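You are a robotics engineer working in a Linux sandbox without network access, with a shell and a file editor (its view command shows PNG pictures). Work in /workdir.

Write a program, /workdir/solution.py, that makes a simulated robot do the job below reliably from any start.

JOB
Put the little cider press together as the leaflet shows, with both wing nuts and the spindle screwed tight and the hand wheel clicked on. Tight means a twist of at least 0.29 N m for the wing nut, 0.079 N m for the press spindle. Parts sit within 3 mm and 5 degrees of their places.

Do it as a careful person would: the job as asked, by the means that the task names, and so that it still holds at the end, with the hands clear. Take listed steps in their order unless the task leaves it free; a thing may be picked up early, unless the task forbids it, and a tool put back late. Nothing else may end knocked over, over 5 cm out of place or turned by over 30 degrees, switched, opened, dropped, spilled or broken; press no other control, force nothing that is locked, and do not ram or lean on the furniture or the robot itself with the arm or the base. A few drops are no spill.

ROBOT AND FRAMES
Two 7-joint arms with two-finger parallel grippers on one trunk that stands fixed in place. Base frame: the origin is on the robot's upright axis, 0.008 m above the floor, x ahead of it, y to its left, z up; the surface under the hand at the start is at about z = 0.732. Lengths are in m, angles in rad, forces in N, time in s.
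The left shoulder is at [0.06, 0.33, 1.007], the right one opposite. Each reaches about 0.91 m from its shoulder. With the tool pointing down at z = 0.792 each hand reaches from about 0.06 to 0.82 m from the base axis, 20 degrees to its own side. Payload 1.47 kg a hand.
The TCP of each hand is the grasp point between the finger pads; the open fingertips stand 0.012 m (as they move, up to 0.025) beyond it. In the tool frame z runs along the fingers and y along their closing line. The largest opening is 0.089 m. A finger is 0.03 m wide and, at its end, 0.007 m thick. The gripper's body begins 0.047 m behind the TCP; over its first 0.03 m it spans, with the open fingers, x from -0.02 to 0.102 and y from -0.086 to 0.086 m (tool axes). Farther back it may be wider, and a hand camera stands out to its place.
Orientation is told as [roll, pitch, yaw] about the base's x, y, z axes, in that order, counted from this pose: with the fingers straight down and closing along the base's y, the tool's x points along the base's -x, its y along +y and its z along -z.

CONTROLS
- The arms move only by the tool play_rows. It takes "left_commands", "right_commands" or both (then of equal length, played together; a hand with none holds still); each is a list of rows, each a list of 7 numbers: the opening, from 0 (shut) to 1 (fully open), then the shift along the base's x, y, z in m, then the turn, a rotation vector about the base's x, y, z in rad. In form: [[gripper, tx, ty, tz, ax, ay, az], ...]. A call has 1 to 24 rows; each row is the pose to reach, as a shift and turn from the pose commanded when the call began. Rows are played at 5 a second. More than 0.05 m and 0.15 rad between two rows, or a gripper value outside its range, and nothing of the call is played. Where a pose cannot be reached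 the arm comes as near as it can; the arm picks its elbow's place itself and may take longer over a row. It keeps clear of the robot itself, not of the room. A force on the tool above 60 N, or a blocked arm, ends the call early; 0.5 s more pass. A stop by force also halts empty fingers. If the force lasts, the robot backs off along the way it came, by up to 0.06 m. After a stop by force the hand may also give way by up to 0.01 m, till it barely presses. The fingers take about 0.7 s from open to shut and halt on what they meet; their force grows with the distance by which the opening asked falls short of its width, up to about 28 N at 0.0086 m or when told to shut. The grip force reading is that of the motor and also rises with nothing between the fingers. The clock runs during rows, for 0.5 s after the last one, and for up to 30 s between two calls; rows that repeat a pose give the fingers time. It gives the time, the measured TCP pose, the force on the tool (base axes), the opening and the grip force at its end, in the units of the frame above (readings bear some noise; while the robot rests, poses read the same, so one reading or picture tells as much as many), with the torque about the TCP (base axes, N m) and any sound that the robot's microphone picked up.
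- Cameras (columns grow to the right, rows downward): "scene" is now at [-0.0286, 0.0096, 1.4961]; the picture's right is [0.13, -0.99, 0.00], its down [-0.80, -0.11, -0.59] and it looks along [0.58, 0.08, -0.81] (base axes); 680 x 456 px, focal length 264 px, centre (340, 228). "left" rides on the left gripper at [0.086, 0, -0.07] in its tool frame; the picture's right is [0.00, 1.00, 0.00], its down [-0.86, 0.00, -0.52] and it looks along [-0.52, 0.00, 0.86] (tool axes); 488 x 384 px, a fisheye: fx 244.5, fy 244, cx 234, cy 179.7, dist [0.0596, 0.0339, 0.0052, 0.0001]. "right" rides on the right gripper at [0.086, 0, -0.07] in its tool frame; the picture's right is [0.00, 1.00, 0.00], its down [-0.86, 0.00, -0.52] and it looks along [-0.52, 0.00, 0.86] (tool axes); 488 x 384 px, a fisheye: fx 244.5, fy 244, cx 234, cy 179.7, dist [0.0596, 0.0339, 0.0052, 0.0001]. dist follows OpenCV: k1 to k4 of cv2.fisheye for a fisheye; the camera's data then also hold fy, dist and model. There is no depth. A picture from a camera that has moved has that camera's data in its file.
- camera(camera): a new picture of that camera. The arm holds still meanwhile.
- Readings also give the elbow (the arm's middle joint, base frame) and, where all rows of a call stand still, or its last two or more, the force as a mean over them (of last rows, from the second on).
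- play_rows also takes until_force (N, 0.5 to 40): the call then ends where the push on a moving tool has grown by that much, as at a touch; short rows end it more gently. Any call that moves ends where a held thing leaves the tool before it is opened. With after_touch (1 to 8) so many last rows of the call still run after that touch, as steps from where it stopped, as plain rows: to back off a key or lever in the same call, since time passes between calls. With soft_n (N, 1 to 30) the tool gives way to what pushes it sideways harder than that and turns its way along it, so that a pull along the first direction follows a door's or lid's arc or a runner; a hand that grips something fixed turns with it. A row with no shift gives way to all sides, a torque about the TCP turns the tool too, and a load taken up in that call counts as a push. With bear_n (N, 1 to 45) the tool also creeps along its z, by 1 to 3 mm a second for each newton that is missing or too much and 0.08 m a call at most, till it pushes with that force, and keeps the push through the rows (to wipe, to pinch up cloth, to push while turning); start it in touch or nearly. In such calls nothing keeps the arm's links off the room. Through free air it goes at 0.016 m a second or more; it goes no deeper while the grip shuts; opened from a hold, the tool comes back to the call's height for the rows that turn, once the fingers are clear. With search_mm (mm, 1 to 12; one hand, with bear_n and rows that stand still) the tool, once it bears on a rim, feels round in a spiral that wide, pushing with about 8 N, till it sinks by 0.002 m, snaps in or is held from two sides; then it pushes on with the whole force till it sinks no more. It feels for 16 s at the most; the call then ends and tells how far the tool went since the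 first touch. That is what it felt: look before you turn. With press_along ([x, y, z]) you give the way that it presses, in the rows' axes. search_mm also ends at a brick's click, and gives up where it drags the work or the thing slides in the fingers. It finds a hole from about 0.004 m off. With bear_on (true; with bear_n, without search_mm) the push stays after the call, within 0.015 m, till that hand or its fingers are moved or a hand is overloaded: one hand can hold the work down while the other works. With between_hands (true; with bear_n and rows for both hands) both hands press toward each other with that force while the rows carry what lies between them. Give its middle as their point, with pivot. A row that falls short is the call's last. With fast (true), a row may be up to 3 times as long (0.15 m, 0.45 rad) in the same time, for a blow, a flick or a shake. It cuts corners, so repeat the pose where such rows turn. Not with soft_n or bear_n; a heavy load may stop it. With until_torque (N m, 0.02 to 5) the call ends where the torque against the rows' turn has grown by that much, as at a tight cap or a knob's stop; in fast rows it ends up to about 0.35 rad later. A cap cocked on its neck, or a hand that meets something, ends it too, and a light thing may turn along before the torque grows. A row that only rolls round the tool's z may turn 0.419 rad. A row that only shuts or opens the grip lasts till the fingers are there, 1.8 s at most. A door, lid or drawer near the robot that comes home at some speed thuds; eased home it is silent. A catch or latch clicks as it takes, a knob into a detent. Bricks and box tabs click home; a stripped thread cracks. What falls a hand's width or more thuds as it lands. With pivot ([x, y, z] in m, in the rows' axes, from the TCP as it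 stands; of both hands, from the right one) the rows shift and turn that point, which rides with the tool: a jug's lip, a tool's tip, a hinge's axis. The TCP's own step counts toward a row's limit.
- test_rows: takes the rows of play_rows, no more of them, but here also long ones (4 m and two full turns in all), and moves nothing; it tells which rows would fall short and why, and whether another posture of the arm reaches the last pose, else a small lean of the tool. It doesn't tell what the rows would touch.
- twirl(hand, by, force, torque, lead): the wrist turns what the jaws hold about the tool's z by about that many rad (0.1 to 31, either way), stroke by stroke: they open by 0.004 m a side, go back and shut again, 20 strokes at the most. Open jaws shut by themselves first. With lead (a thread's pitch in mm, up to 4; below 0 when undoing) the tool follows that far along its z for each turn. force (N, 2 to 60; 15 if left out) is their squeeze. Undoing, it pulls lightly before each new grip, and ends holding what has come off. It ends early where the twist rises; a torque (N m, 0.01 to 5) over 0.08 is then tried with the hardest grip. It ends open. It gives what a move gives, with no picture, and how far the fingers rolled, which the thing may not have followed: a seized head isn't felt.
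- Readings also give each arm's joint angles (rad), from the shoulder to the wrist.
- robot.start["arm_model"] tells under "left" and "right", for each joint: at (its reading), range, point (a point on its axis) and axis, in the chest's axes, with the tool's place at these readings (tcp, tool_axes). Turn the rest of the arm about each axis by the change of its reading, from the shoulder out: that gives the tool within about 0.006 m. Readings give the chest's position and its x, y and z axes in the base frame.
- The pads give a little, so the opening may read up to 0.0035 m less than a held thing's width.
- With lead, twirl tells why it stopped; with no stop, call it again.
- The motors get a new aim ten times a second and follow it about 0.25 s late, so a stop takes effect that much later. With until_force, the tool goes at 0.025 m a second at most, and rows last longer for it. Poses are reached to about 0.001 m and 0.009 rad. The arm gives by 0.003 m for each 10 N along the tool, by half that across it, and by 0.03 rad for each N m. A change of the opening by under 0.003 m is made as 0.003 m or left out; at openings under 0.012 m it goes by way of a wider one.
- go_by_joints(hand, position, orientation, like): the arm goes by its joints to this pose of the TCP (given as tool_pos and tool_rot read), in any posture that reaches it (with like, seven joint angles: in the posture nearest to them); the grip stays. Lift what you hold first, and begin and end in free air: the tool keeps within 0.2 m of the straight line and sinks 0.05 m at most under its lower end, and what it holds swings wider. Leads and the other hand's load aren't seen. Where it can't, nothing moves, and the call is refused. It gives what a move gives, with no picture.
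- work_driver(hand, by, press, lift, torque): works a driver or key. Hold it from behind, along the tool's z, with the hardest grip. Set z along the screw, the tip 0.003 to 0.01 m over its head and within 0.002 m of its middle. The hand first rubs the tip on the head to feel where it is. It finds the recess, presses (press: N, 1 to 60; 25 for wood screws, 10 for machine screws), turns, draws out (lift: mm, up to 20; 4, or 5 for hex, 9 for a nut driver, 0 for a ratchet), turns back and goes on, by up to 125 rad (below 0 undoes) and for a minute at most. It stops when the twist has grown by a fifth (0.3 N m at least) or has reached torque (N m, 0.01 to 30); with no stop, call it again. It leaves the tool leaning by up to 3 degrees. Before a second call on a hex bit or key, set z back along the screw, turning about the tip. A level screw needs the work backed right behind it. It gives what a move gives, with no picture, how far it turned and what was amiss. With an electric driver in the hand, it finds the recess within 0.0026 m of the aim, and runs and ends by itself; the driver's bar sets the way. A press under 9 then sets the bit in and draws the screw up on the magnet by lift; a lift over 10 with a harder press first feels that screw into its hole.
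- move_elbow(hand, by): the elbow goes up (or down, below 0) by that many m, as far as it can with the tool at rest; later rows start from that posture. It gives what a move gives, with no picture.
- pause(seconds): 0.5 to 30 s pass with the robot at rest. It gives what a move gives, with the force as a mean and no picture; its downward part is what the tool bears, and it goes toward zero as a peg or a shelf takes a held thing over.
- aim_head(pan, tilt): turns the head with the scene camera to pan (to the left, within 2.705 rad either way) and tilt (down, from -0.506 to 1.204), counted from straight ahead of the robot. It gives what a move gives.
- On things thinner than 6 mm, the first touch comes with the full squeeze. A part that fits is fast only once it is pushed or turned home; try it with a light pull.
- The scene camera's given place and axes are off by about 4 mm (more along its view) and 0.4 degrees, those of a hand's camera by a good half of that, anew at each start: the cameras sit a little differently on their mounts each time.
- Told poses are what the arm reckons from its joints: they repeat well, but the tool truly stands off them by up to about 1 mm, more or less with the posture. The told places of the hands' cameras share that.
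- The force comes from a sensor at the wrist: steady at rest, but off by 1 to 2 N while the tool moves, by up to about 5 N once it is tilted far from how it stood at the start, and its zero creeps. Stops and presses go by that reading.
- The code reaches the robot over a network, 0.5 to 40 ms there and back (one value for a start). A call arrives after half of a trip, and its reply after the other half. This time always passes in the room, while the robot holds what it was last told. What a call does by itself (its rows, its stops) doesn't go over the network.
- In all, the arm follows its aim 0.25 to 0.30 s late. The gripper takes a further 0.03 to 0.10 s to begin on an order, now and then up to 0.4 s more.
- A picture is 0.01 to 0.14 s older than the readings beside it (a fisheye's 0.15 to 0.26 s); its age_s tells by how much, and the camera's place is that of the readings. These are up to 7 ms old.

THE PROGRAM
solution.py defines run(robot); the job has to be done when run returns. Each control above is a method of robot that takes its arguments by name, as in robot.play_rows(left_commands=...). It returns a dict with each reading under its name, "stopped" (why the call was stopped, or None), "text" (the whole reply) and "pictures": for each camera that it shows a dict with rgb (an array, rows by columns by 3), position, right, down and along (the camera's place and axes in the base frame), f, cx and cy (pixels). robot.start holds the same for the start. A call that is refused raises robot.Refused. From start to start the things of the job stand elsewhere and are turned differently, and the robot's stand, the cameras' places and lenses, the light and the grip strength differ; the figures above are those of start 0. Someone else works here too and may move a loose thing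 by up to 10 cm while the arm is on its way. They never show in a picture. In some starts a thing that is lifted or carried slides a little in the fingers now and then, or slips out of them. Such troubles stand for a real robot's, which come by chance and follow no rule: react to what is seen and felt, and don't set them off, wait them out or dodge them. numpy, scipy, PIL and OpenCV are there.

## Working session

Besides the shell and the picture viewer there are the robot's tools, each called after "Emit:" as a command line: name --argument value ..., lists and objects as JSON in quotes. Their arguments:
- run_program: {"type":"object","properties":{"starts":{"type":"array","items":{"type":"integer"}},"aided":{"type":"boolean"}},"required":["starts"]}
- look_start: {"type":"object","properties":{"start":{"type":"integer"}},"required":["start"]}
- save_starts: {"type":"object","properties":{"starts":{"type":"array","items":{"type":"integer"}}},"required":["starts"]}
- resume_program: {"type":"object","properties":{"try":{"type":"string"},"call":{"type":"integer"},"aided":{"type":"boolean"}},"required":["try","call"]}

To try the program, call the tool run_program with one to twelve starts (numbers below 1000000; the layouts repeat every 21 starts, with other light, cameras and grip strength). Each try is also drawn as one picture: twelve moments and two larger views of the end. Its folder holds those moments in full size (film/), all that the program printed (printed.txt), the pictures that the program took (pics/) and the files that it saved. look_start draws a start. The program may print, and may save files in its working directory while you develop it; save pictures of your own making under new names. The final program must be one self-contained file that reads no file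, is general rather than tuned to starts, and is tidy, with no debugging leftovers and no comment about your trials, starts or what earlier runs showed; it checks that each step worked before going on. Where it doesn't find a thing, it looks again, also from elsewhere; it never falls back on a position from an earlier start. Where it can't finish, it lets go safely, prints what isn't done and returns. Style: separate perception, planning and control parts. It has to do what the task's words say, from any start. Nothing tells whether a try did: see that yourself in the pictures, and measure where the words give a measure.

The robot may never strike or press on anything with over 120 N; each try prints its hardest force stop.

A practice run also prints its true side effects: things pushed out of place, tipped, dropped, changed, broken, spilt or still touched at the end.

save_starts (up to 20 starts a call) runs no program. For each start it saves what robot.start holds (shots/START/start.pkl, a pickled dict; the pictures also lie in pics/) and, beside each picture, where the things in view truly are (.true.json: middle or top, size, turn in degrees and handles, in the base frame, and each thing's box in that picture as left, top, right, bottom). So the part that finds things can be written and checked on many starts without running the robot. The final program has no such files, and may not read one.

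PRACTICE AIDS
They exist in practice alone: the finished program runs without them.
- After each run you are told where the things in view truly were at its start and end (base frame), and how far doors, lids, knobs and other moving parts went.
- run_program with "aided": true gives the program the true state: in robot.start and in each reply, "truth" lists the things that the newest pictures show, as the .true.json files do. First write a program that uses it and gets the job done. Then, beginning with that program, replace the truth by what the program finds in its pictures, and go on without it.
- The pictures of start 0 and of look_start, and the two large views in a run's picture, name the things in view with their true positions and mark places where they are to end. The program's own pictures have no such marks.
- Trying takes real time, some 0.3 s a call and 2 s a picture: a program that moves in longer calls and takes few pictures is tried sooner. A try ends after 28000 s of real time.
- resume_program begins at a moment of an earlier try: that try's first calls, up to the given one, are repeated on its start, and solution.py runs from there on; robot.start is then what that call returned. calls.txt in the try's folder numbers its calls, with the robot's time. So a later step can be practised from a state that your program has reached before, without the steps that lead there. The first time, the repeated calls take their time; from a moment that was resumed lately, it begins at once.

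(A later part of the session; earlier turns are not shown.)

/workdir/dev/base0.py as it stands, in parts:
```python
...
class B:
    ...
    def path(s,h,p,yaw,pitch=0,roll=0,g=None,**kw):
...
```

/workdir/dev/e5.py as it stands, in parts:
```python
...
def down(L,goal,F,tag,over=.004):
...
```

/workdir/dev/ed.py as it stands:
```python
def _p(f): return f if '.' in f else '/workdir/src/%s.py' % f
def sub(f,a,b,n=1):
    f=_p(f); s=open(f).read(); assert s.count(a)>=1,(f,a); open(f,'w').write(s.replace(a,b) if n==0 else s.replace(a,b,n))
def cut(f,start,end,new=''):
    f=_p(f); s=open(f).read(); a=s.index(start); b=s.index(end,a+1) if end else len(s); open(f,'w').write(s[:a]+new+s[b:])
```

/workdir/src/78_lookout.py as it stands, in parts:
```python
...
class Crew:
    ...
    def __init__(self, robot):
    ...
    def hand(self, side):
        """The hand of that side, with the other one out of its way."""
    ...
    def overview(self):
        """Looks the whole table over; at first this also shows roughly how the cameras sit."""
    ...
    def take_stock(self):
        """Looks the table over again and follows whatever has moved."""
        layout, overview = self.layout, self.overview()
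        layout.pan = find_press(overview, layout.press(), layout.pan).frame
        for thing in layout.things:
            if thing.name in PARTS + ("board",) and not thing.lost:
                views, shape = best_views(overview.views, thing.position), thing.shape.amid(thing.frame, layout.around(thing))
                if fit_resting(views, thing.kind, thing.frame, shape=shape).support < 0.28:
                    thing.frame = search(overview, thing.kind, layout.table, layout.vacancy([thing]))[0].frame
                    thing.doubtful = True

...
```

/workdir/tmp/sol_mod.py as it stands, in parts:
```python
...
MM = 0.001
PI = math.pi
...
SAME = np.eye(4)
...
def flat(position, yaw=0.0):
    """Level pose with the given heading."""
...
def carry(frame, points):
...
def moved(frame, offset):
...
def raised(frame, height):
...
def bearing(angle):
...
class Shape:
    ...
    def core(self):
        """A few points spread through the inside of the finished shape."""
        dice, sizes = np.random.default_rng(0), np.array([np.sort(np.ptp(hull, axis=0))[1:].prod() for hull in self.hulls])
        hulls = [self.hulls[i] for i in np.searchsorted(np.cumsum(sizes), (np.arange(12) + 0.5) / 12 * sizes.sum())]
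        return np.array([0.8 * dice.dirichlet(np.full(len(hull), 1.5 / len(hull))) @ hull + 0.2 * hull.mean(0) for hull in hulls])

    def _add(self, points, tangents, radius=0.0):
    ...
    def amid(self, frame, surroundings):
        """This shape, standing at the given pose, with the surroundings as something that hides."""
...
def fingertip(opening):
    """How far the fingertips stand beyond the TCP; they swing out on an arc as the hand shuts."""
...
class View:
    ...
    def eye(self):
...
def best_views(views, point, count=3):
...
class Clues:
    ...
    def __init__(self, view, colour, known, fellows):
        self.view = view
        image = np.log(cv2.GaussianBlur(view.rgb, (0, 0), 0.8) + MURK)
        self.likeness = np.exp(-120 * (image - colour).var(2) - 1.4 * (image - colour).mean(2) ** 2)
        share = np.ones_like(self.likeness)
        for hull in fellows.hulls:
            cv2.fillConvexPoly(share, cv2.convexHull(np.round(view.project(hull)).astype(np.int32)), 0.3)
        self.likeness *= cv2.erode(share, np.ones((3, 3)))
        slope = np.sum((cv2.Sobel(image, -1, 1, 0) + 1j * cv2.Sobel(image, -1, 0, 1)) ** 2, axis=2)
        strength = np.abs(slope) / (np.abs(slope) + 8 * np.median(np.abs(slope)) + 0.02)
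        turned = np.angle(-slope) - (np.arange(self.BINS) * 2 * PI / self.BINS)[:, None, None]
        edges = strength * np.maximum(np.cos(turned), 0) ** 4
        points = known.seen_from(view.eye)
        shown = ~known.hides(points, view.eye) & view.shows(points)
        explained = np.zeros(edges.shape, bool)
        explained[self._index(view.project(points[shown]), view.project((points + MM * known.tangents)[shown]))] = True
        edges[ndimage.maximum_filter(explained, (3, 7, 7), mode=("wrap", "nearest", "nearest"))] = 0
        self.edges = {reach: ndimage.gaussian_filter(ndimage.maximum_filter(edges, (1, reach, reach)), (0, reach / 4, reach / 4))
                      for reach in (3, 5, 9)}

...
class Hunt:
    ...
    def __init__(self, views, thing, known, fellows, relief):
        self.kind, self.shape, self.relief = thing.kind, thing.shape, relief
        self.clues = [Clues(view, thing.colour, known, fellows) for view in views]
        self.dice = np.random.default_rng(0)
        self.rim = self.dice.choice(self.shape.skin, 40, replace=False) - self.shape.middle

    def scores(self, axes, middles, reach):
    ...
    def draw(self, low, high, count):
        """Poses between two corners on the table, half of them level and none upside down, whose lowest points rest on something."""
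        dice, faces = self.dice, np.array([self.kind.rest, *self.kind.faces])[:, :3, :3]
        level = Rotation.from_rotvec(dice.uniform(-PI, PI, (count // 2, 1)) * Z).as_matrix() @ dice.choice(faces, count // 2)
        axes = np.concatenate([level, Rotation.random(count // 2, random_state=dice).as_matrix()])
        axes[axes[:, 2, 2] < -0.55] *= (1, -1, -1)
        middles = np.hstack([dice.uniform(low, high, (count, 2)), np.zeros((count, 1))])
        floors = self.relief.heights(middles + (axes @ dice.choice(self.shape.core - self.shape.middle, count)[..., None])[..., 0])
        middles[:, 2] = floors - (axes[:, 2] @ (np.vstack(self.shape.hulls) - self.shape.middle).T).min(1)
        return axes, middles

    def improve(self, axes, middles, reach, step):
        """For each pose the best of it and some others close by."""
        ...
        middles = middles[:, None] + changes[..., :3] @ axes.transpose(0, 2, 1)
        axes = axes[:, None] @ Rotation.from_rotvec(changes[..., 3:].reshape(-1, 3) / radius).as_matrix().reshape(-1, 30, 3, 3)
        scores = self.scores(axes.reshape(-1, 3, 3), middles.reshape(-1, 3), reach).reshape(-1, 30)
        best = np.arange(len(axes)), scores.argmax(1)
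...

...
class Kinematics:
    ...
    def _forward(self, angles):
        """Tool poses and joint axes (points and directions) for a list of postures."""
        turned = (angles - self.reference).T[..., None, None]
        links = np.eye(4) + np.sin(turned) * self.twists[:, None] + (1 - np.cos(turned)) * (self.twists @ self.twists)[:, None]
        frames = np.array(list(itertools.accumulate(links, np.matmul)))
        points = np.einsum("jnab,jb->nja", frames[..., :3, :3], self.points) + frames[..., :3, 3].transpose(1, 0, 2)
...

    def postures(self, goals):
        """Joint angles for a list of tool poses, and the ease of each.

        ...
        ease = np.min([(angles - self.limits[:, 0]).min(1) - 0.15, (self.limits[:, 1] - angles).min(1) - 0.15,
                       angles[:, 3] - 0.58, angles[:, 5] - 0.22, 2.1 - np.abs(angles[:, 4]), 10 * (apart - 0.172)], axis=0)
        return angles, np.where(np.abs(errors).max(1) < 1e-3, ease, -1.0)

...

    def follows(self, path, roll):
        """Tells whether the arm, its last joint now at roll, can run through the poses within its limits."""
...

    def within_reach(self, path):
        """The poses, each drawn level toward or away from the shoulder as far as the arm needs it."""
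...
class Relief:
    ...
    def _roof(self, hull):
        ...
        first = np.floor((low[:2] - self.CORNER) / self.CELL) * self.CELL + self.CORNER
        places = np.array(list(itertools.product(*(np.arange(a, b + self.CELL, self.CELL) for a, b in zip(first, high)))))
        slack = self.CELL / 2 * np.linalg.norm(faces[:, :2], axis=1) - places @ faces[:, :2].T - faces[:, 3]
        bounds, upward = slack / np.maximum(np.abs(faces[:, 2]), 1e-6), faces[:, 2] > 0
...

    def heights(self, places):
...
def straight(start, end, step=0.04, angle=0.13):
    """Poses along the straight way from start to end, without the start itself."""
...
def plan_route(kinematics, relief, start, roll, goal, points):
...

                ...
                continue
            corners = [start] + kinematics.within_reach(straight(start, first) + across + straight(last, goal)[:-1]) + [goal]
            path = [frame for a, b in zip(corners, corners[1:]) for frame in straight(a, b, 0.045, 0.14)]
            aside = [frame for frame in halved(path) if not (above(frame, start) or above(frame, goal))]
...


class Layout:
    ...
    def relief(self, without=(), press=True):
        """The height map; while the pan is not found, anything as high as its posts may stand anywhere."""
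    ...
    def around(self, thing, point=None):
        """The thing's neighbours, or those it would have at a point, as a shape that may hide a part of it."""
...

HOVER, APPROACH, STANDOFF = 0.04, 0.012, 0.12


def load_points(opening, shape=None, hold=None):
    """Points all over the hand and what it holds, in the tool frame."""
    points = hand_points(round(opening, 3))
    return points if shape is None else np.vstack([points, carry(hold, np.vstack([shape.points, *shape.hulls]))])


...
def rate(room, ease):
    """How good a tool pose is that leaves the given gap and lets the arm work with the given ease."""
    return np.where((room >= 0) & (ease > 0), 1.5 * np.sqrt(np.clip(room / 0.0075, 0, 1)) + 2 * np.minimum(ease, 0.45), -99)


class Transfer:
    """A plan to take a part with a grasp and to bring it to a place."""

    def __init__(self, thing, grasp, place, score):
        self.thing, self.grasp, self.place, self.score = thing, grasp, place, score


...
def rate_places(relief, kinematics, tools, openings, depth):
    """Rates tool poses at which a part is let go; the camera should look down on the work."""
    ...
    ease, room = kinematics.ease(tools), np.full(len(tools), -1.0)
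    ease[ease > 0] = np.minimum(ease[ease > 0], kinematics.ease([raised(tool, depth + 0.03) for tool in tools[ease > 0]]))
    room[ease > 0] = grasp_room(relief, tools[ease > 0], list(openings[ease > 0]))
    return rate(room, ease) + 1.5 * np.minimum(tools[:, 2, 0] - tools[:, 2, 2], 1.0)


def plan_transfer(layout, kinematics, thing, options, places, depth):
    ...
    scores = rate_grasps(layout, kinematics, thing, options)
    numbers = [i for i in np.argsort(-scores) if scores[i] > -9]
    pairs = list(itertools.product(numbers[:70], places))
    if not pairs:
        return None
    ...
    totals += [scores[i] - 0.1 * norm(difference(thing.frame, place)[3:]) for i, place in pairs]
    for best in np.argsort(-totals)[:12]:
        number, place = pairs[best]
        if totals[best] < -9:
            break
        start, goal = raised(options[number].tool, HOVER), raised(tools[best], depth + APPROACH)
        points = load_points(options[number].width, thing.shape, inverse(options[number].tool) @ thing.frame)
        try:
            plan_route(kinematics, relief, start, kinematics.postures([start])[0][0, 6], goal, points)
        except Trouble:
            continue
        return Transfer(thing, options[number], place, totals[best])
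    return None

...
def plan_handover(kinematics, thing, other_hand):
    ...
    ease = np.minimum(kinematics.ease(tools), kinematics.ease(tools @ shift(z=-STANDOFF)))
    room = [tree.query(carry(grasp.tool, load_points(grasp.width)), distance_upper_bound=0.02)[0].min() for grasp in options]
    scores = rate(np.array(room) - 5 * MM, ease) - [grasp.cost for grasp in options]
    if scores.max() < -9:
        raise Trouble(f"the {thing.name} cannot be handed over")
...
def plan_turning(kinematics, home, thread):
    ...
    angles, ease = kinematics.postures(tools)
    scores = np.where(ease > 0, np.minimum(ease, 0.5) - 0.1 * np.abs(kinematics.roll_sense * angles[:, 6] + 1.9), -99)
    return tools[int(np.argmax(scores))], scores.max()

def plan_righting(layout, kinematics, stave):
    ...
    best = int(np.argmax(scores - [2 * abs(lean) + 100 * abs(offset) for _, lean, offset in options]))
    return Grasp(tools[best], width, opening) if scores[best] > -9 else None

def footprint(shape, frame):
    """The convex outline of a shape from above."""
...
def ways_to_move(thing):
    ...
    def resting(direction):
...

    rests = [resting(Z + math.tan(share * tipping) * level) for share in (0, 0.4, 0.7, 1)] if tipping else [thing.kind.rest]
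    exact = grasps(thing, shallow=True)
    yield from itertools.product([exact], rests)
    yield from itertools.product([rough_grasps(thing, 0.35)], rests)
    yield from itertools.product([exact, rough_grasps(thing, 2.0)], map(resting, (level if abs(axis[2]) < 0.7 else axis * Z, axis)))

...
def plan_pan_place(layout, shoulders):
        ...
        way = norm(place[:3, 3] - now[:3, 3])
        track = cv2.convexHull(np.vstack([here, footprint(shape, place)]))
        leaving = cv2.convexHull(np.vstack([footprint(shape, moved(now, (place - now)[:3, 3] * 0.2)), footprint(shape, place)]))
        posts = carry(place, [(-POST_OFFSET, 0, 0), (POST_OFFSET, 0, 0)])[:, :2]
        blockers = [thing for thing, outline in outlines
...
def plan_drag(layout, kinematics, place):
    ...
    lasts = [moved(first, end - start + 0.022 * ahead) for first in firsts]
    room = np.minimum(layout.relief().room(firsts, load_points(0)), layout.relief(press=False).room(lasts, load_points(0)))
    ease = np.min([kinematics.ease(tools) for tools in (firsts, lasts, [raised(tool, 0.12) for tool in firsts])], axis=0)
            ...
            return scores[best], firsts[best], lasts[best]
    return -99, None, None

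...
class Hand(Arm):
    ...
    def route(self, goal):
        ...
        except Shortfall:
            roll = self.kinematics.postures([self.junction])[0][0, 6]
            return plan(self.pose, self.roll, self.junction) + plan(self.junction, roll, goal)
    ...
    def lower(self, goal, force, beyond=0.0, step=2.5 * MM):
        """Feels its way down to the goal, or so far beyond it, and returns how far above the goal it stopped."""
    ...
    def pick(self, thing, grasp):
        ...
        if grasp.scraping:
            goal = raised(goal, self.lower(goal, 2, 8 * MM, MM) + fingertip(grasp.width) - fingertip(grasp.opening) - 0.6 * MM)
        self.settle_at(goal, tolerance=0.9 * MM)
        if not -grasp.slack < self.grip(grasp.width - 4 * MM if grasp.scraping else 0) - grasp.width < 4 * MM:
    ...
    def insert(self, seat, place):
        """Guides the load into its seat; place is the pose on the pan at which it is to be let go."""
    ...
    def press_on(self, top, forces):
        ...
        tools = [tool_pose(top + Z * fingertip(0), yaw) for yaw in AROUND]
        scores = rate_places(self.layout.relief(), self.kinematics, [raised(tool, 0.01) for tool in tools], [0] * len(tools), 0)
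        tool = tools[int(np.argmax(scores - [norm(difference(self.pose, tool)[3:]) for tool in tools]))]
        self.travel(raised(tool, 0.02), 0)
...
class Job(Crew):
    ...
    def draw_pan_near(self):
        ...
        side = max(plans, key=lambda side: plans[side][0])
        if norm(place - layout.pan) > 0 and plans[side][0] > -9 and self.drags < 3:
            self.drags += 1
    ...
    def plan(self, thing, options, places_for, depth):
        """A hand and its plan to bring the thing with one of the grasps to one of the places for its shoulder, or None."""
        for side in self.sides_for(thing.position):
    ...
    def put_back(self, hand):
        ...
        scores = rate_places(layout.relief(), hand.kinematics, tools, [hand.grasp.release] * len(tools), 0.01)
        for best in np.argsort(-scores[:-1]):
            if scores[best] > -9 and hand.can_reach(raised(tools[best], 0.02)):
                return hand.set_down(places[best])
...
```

```bash
cd /workdir && grep -n "TABLE_FRONT" src/*.py && grep -n "np.eye(4)" src/*.py | cut -c1-140; sed -n 70,78p src/50_search.py; sed -n 1,30p src/30_models.py; sed -n 112,141p src/30_models.py
```

```text
src/78_lookout.py:2:TABLE_FRONT = 0.235
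src/78_lookout.py:86:                    fresh = middle[0] > TABLE_FRONT and all(norm(middle - other) > 0.04 for other in examined)
src/10_geometry.py:21:SAME = np.eye(4)
src/10_geometry.py:68:    result = np.eye(4)
src/20_shapes.py:102:    def join(self, other, frame=np.eye(4), edges=True):
src/35_kinds.py:38:         [np.eye(4), shift(z=COLLAR_HEIGHT) @ turn(Y, PI)], [turn(X, pitch) for pitch in (-0.5, -0.25, 0, 0.25, 0.5)]),
src/40_view.py:8:    def __init__(self, picture, correction=np.eye(4), tool=None, opening=None):
src/45_fit.py:64:        frame = about @ nudged(np.eye(4), twist) @ local
src/45_fit.py:76:        cameras = [view.frame @ nudged(np.eye(4), values[:6]) for view in views]
src/45_fit.py:88:    return nudged(np.eye(4), values[:6]), support
src/60_kinematics.py:26:        links = np.eye(4) + np.sin(turned) * self.twists[:, None] + (1 - np.cos(turned)) * (self.twists @ self.twist
src/70_control.py:15:        self.correction = np.eye(4)
src/78_lookout.py:39:            correction = calibrate(own)[0] if own and self.layout.pan is None else np.eye(4)
            if kind.tint:
                scores = 0.4 * scores + 0.6 * self._tint_scores(kind, floor, yaw)
            yaws[scores > best] = yaw
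            best = np.maximum(best, scores)
        peaks = np.argwhere(best == cv2.dilate(best, np.ones((2 * round(0.016 / self.cell) + 1,) * 2)))
        peaks = peaks[np.argsort(-best[tuple(peaks.T)])[:60]]
        return [(float(best[tuple(peak)]), flat((*(self.corner + peak * self.cell), floor), yaws[tuple(peak)]) @ kind.rest)
                for peak in peaks]

# ======================================================================================
# Models of the hand and of the parts
# ======================================================================================

FULL_OPENING = 0.089


def fingertip(opening):
    """How far the fingertips stand beyond the TCP; they swing out on an arc as the hand shuts."""
    return -0.0303 + math.sqrt(0.055 ** 2 - (opening / 2 - 0.009) ** 2)


def hand_boxes(opening):
    """Boxes (low corner, high corner) in the tool frame that cover the hand; the pads come first."""
    half, tip = opening / 2, fingertip(opening)
    knuckle = 0.056 + 0.72 * half
    finger = [((-0.015, half, tip - 0.044), (0.015, half + 0.007, tip)),
              ((-0.009, half + 0.007, tip - 0.044), (0.009, half + 0.014, tip - 0.009)),
              ((-0.014, half + 0.002, tip - 0.06), (0.014, half + 0.02, tip - 0.038)),
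              ((-0.013, half + 0.006, tip - 0.08), (0.013, knuckle, tip - 0.052))]
    boxes = []
    for (x0, y0, z0), (x1, y1, z1) in finger:
        boxes += [((x0, y0, z0), (x1, y1, z1)), ((x0, -y1, z0), (x1, -y0, z1))]
    boxes += [((-0.022, -0.05, -0.062), (0.022, 0.05, -0.046)),
              ((-0.029, -0.053, -0.1), (0.029, 0.053, -0.062)),
              ((-0.04, -0.053, -0.18), (0.04, 0.053, -0.1)),
              ((-0.059, -0.018, -0.152), (-0.03, 0.018, -0.098)),
              ((-0.05, -0.05, -0.29), (0.05, 0.05, -0.18)),
              ((0.03, -0.008, -0.13), (0.085, 0.008, -0.085)),
              ((0.072, -0.014, -0.102), (0.111, 0.014, -0.062))]
    for start, end in zip(corners, corners[1:] + corners[:1]):
        shape.line(start, end)
    for share in np.arange(30) / 30:
        shape.bulk(rectangle(0.3, 2 * half, 0.15 + share * depth), 0, low + (share + 1 / 30) * (high - low))
    return shape


STAVE_THICKNESS, STAVE_WIDTH, STAVE_LENGTH = 0.010, 0.026, 0.100
HOOP_RADIUS, HOOP_INSIDE, HOOP_HEIGHT, HOOP_SKIRT = 0.0765, 0.062, 0.020, 0.005
DISC_RADIUS, PLATE_HEIGHT, RAM_HEIGHT = 0.0536, 0.020, 0.118
BEAM_WIDTH, BEAM_HEIGHT = 0.030, 0.017
NUT_HUB, NUT_SPAN = 0.0124, 0.0464
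COLLAR_RADIUS, COLLAR_HEIGHT, PEG_TOP, THREAD_LENGTH = 0.0143, 0.016, 0.030, 0.031
WHEEL_RADIUS, WHEEL_HEIGHT, WHEEL_HUB = 0.0275, 0.016, 0.0198
BOARD_HEIGHT, BLOCK_TOP = 0.0085, 0.046

PAN, NUT, SPINDLE, BEAM, BOARD = pan_shape(), nut_shape(), spindle_shape(), beam_shape(), board_shape()
LEAFLET = leaflet_shape()
RACK = Shape(5 * MM).prism(rectangle(0.252, 0.1), 0, 0.03)
POCKETS = [shift(0.042 * (column - 2.5), 0.028 * row, 0.01) for column in range(6) for row in (-1, 1)]
STAVE = Shape(3 * MM).prism(rectangle(STAVE_THICKNESS, STAVE_WIDTH), 0, STAVE_LENGTH)
FULL_RACK = functools.reduce(lambda shape, pocket: shape.join(STAVE, pocket), POCKETS, Shape().join(RACK))
HOOP = Shape(4 * MM).tube(HOOP_INSIDE, HOOP_RADIUS, 0, HOOP_HEIGHT)
PLATE = (Shape(4 * MM).circle(DISC_RADIUS, 0.005).solid(polygon(DISC_RADIUS, 16), 0, 0.005)
         .join(Shape().cylinder(0.008, 0.005, PLATE_HEIGHT)))
RAM = (Shape(3.5 * MM).cylinder(DISC_RADIUS, 0, 0.0184).cylinder(0.0194, 0.0184, 0.0237)
       .cylinder(0.0125, 0.0237, RAM_HEIGHT, foot=False))
WHEEL = Shape().cylinder(WHEEL_RADIUS, 0, WHEEL_HEIGHT).circle(0.0215, WHEEL_HEIGHT).circle(0.012, WHEEL_HUB)
```

```bash
cd /workdir && cp -r src tmp/src_046 && cat > tmp/e.py <<'EOF'
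import sys; sys.path.insert(0,'dev')
from ed import *
sub('20_shapes','''        dice, sizes = np.random.default_rng(0), np.array([np.sort(np.ptp(hull, axis=0))[1:].prod() for hull in self.hulls])
''','''        dice = np.random.default_rng(0)
        sizes = np.array([np.sort(np.ptp(hull, axis=0))[1:].prod() for hull in self.hulls])
''')
sub('20_shapes','''@ hull + 0.2 * hull.mean(0) for hull in hulls])''','''@ hull + 0.2 * hull.mean(0)
                         for hull in hulls])''')
sub('20_shapes','frame=np.eye(4)','frame=SAME')
sub('35_kinds','[np.eye(4), shift','[SAME, shift')
sub('40_view','correction=np.eye(4)','correction=SAME')
sub('45_fit','np.eye(4)','SAME',0)
sub('70_control','np.eye(4)','SAME')
sub('78_lookout','np.eye(4)','SAME')
sub('50_search','''        return [(float(best[tuple(peak)]), flat((*(self.corner + peak * self.cell), floor), yaws[tuple(peak)]) @ kind.rest)
                for peak in peaks]''','''        return [(float(best[tuple(peak)]), flat((*place, floor), yaws[tuple(peak)]) @ kind.rest)
                for peak, place in zip(peaks, self.corner + peaks * self.cell)]''')
sub('52_hunt','''        self.edges = {reach: ndimage.gaussian_filter(ndimage.maximum_filter(edges, (1, reach, reach)), (0, reach / 4, reach / 4))
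                      for reach in (3, 5, 9)}''','''        widened = {reach: ndimage.maximum_filter(edges, (1, reach, reach)) for reach in (3, 5, 9)}
        self.edges = {reach: ndimage.gaussian_filter(widened[reach], (0, reach / 4, reach / 4)) for reach in widened}''')
sub('52_hunt','''"""Poses between two corners on the table, half of them level and none upside down, whose lowest points rest on something."""
        dice, faces = self.dice, np.array([self.kind.rest, *self.kind.faces])[:, :3, :3]
        level = Rotation.from_rotvec(dice.uniform(-PI, PI, (count // 2, 1)) * Z).as_matrix() @ dice.choice(faces, count // 2)
''','''"""Poses between two corners that rest on something; half of them are level, and none is upside down."""
        dice, faces = self.dice, np.array([self.kind.rest, *self.kind.faces])[:, :3, :3]
        yaws = Rotation.from_rotvec(dice.uniform(-PI, PI, (count // 2, 1)) * Z).as_matrix()
        level = yaws @ dice.choice(faces, count // 2)
''')
sub('52_hunt','''        floors = self.relief.heights(middles + (axes @ dice.choice(self.shape.core - self.shape.middle, count)[..., None])[..., 0])
''','''        feet = dice.choice(self.shape.core - self.shape.middle, count)
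        floors = self.relief.heights(middles + (axes @ feet[..., None])[..., 0])
''')
sub('52_hunt','''        axes = axes[:, None] @ Rotation.from_rotvec(changes[..., 3:].reshape(-1, 3) / radius).as_matrix().reshape(-1, 30, 3, 3)
''','''        swings = Rotation.from_rotvec(changes[..., 3:].reshape(-1, 3) / radius).as_matrix()
        axes = axes[:, None] @ swings.reshape(-1, 30, 3, 3)
''')
sub('60_kinematics','''        turned = (angles - self.reference).T[..., None, None]
        links = np.eye(4) + np.sin(turned) * self.twists[:, None] + (1 - np.cos(turned)) * (self.twists @ self.twists)[:, None]
''','''        turned, twists = (angles - self.reference).T[..., None, None], self.twists[:, None]
        links = SAME + np.sin(turned) * twists + (1 - np.cos(turned)) * (twists @ twists)
''')
sub('60_kinematics','''2.1 - np.abs(angles[:, 4]), 10 * (apart - 0.172)], axis=0)''','''2.1 - np.abs(angles[:, 4]),
                       10 * (apart - 0.172)], axis=0)''')
sub('62_routes','''        places = np.array(list(itertools.product(*(np.arange(a, b + self.CELL, self.CELL) for a, b in zip(first, high)))))
''','''        lines = [np.arange(start, end + self.CELL, self.CELL) for start, end in zip(first, high)]
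        places = np.array(list(itertools.product(*lines)))
''')
sub('62_routes','''            corners = [start] + kinematics.within_reach(straight(start, first) + across + straight(last, goal)[:-1]) + [goal]
''','''            between = kinematics.within_reach(straight(start, first) + across + straight(last, goal)[:-1])
            corners = [start, *between, goal]
''')
sub('66_grasps','''    return np.where((room >= 0) & (ease > 0), 1.5 * np.sqrt(np.clip(room / 0.0075, 0, 1)) + 2 * np.minimum(ease, 0.45), -99)
''','''    score = 1.5 * np.sqrt(np.clip(room / 0.0075, 0, 1)) + 2 * np.minimum(ease, 0.45)
    return np.where((room >= 0) & (ease > 0), score, IMPOSSIBLE)
''')
sub('66_grasps','''    ease[ease > 0] = np.minimum(ease[ease > 0], kinematics.ease([raised(tool, depth + 0.03) for tool in tools[ease > 0]]))
''','''    lifted = [raised(tool, depth + 0.03) for tool in tools[ease > 0]]
    ease[ease > 0] = np.minimum(ease[ease > 0], kinematics.ease(lifted))
''')
sub('66_grasps','''    room = [tree.query(carry(grasp.tool, load_points(grasp.width)), distance_upper_bound=0.02)[0].min() for grasp in options]
''','''    room = [tree.query(carry(grasp.tool, load_points(grasp.width)), distance_upper_bound=0.02)[0].min()
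            for grasp in options]
''')
sub('66_grasps','''    rests = [resting(Z + math.tan(share * tipping) * level) for share in (0, 0.4, 0.7, 1)] if tipping else [thing.kind.rest]
''','''    rests = [thing.kind.rest]
    if tipping:
        rests = [resting(Z + math.tan(share * tipping) * level) for share in (0, 0.4, 0.7, 1)]
    makeshifts = [resting(level if abs(axis[2]) < 0.7 else axis * Z), resting(axis)]
''')
sub('66_grasps','map(resting, (level if abs(axis[2]) < 0.7 else axis * Z, axis)))','makeshifts)')
sub('66_grasps','''        track = cv2.convexHull(np.vstack([here, footprint(shape, place)]))
        leaving = cv2.convexHull(np.vstack([footprint(shape, moved(now, (place - now)[:3, 3] * 0.2)), footprint(shape, place)]))
''','''        there, soon = footprint(shape, place), footprint(shape, moved(now, (place - now)[:3, 3] * 0.2))
        track, leaving = cv2.convexHull(np.vstack([here, there])), cv2.convexHull(np.vstack([soon, there]))
''')
cut('66_grasps','    room = np.minimum(layout.relief().room(firsts','    return -99, None, None','''    points, lifted = load_points(0), [raised(tool, 0.12) for tool in firsts]
    room = np.minimum(layout.relief().room(firsts, points), layout.relief(press=False).room(lasts, points))
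    ease = np.min([kinematics.ease(tools) for tools in (firsts, lasts, lifted)], axis=0)
    scores = rate(room, ease) + [abs(bearing(yaw) @ ahead) - 2 * lean for yaw, lean in angles]
    for best in ranked(scores)[:12]:
        if kinematics.follows(straight(firsts[best], lasts[best]), kinematics.roll_at(firsts[best])):
            return scores[best], firsts[best], lasts[best]
''')
sub('66_grasps','return -99, None, None','return IMPOSSIBLE, None, None')
sub('60_kinematics','''    def follows(self''','''    def roll_at(self, goal):
        return self.postures([goal])[0][0, 6]

    def follows(self''')
sub('66_grasps','kinematics.postures([start])[0][0, 6]','kinematics.roll_at(start)')
sub('72_hand','self.kinematics.postures([self.junction])[0][0, 6]','self.kinematics.roll_at(self.junction)')
sub('66_grasps','''HOVER, APPROACH, STANDOFF = 0.04, 0.012, 0.12
''','''HOVER, APPROACH, STANDOFF = 0.04, 0.012, 0.12
IMPOSSIBLE = -math.inf


def ranked(scores):
    """The numbers of the options that are possible, the best first."""
    return [number for number in np.argsort(-scores) if scores[number] > IMPOSSIBLE]
''')
sub('66_grasps','''    numbers = [i for i in np.argsort(-scores) if scores[i] > -9]
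    pairs = list(itertools.product(numbers[:70], places))
''','''    pairs = list(itertools.product(ranked(scores)[:70], places))
''')
sub('66_grasps','''    for best in np.argsort(-totals)[:12]:
        number, place = pairs[best]
        if totals[best] < -9:
            break
''','''    for best in ranked(totals)[:12]:
        number, place = pairs[best]
''')
sub('66_grasps','if scores.max() < -9:','if not ranked(scores):')
sub('66_grasps','''    scores = np.where(ease > 0, np.minimum(ease, 0.5) - 0.1 * np.abs(kinematics.roll_sense * angles[:, 6] + 1.9), -99)
''','''    unwound = np.abs(kinematics.roll_sense * angles[:, 6] + 1.9)
    scores = np.where(ease > 0, np.minimum(ease, 0.5) - 0.1 * unwound, IMPOSSIBLE)
''')
sub('66_grasps','if scores[best] > -9 else None','if scores[best] > IMPOSSIBLE else None')
sub('66_grasps','''    def __init__(self, thing, grasp, place, score):
        self.thing, self.grasp, self.place, self.score = thing, grasp, place, score
''','''    def __init__(self, grasp, place):
        self.grasp, self.place = grasp, place
''')
sub('66_grasps','Transfer(thing, options[number], place, totals[best])','Transfer(options[number], place)')
sub('72_hand','''            goal = raised(goal, self.lower(goal, 2, 8 * MM, MM) + fingertip(grasp.width) - fingertip(grasp.opening) - 0.6 * MM)
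''','''            swing = fingertip(grasp.width) - fingertip(grasp.opening)
            goal = raised(goal, self.lower(goal, 2, 8 * MM, MM) + swing - 0.6 * MM)
''')
sub('72_hand','''        scores = rate_places(self.layout.relief(), self.kinematics, [raised(tool, 0.01) for tool in tools], [0] * len(tools), 0)
''','''        lifted = [raised(tool, 0.01) for tool in tools]
        scores = rate_places(self.layout.relief(), self.kinematics, lifted, [0] * len(tools), 0)
''')
sub('78_lookout','''                views, shape = best_views(overview.views, thing.position), thing.shape.amid(thing.frame, layout.around(thing))
''','''                views = best_views(overview.views, thing.position)
                shape = thing.shape.amid(thing.frame, layout.around(thing))
''')
sub('80_job','''"""A hand and its plan to bring the thing with one of the grasps to one of the places for its shoulder, or None."""''','''"""A hand and its plan to bring the thing with one of the grasps to one of the places for its shoulder."""''')
sub('80_job','plans[side][0] > -9','plans[side][0] > IMPOSSIBLE')
sub('80_job','''        for best in np.argsort(-scores[:-1]):
            if scores[best] > -9 and hand.can_reach''','''        for best in ranked(scores[:-1]):
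            if hand.can_reach''')
EOF
python3 tmp/e.py; grep -n "\-99\|> -9\b\|< -9\b" src/*.py; awk 'length>120 {print FILENAME":"FNR": "$0}' src/*.py; grep -n "\-50" src/66*
```

```text
310:    while len(chosen) < count and scores.max() > -50:
```

```bash
cd /workdir && sed -i 's/scores.max() > -50/scores.max() > IMPOSSIBLE/' src/66_grasps.py && python3 dev/build.py && python3 -W error -c "import solution" && python3 tmp/t42.py
```

```text
046_start117 v0004r 0.77 [ 543. -194.  750.] t90 0.56 [ 542. -177.  750.] t87 0.50 [ 540. -169.  753.] t91 fit 0.71
046_start117 v0010r 0.78 [ 544. -193.  752.] t89 0.59 [ 541. -180.  749.] t88 0.57 [ 539. -194.  756.] t68 fit 0.57
046_start117 v0110l 0.45 [587.  19. 751.] t88 0.35 [602.  26. 757.] t21 0.17 [582.  -1. 757.] t24 fit 0.35
```

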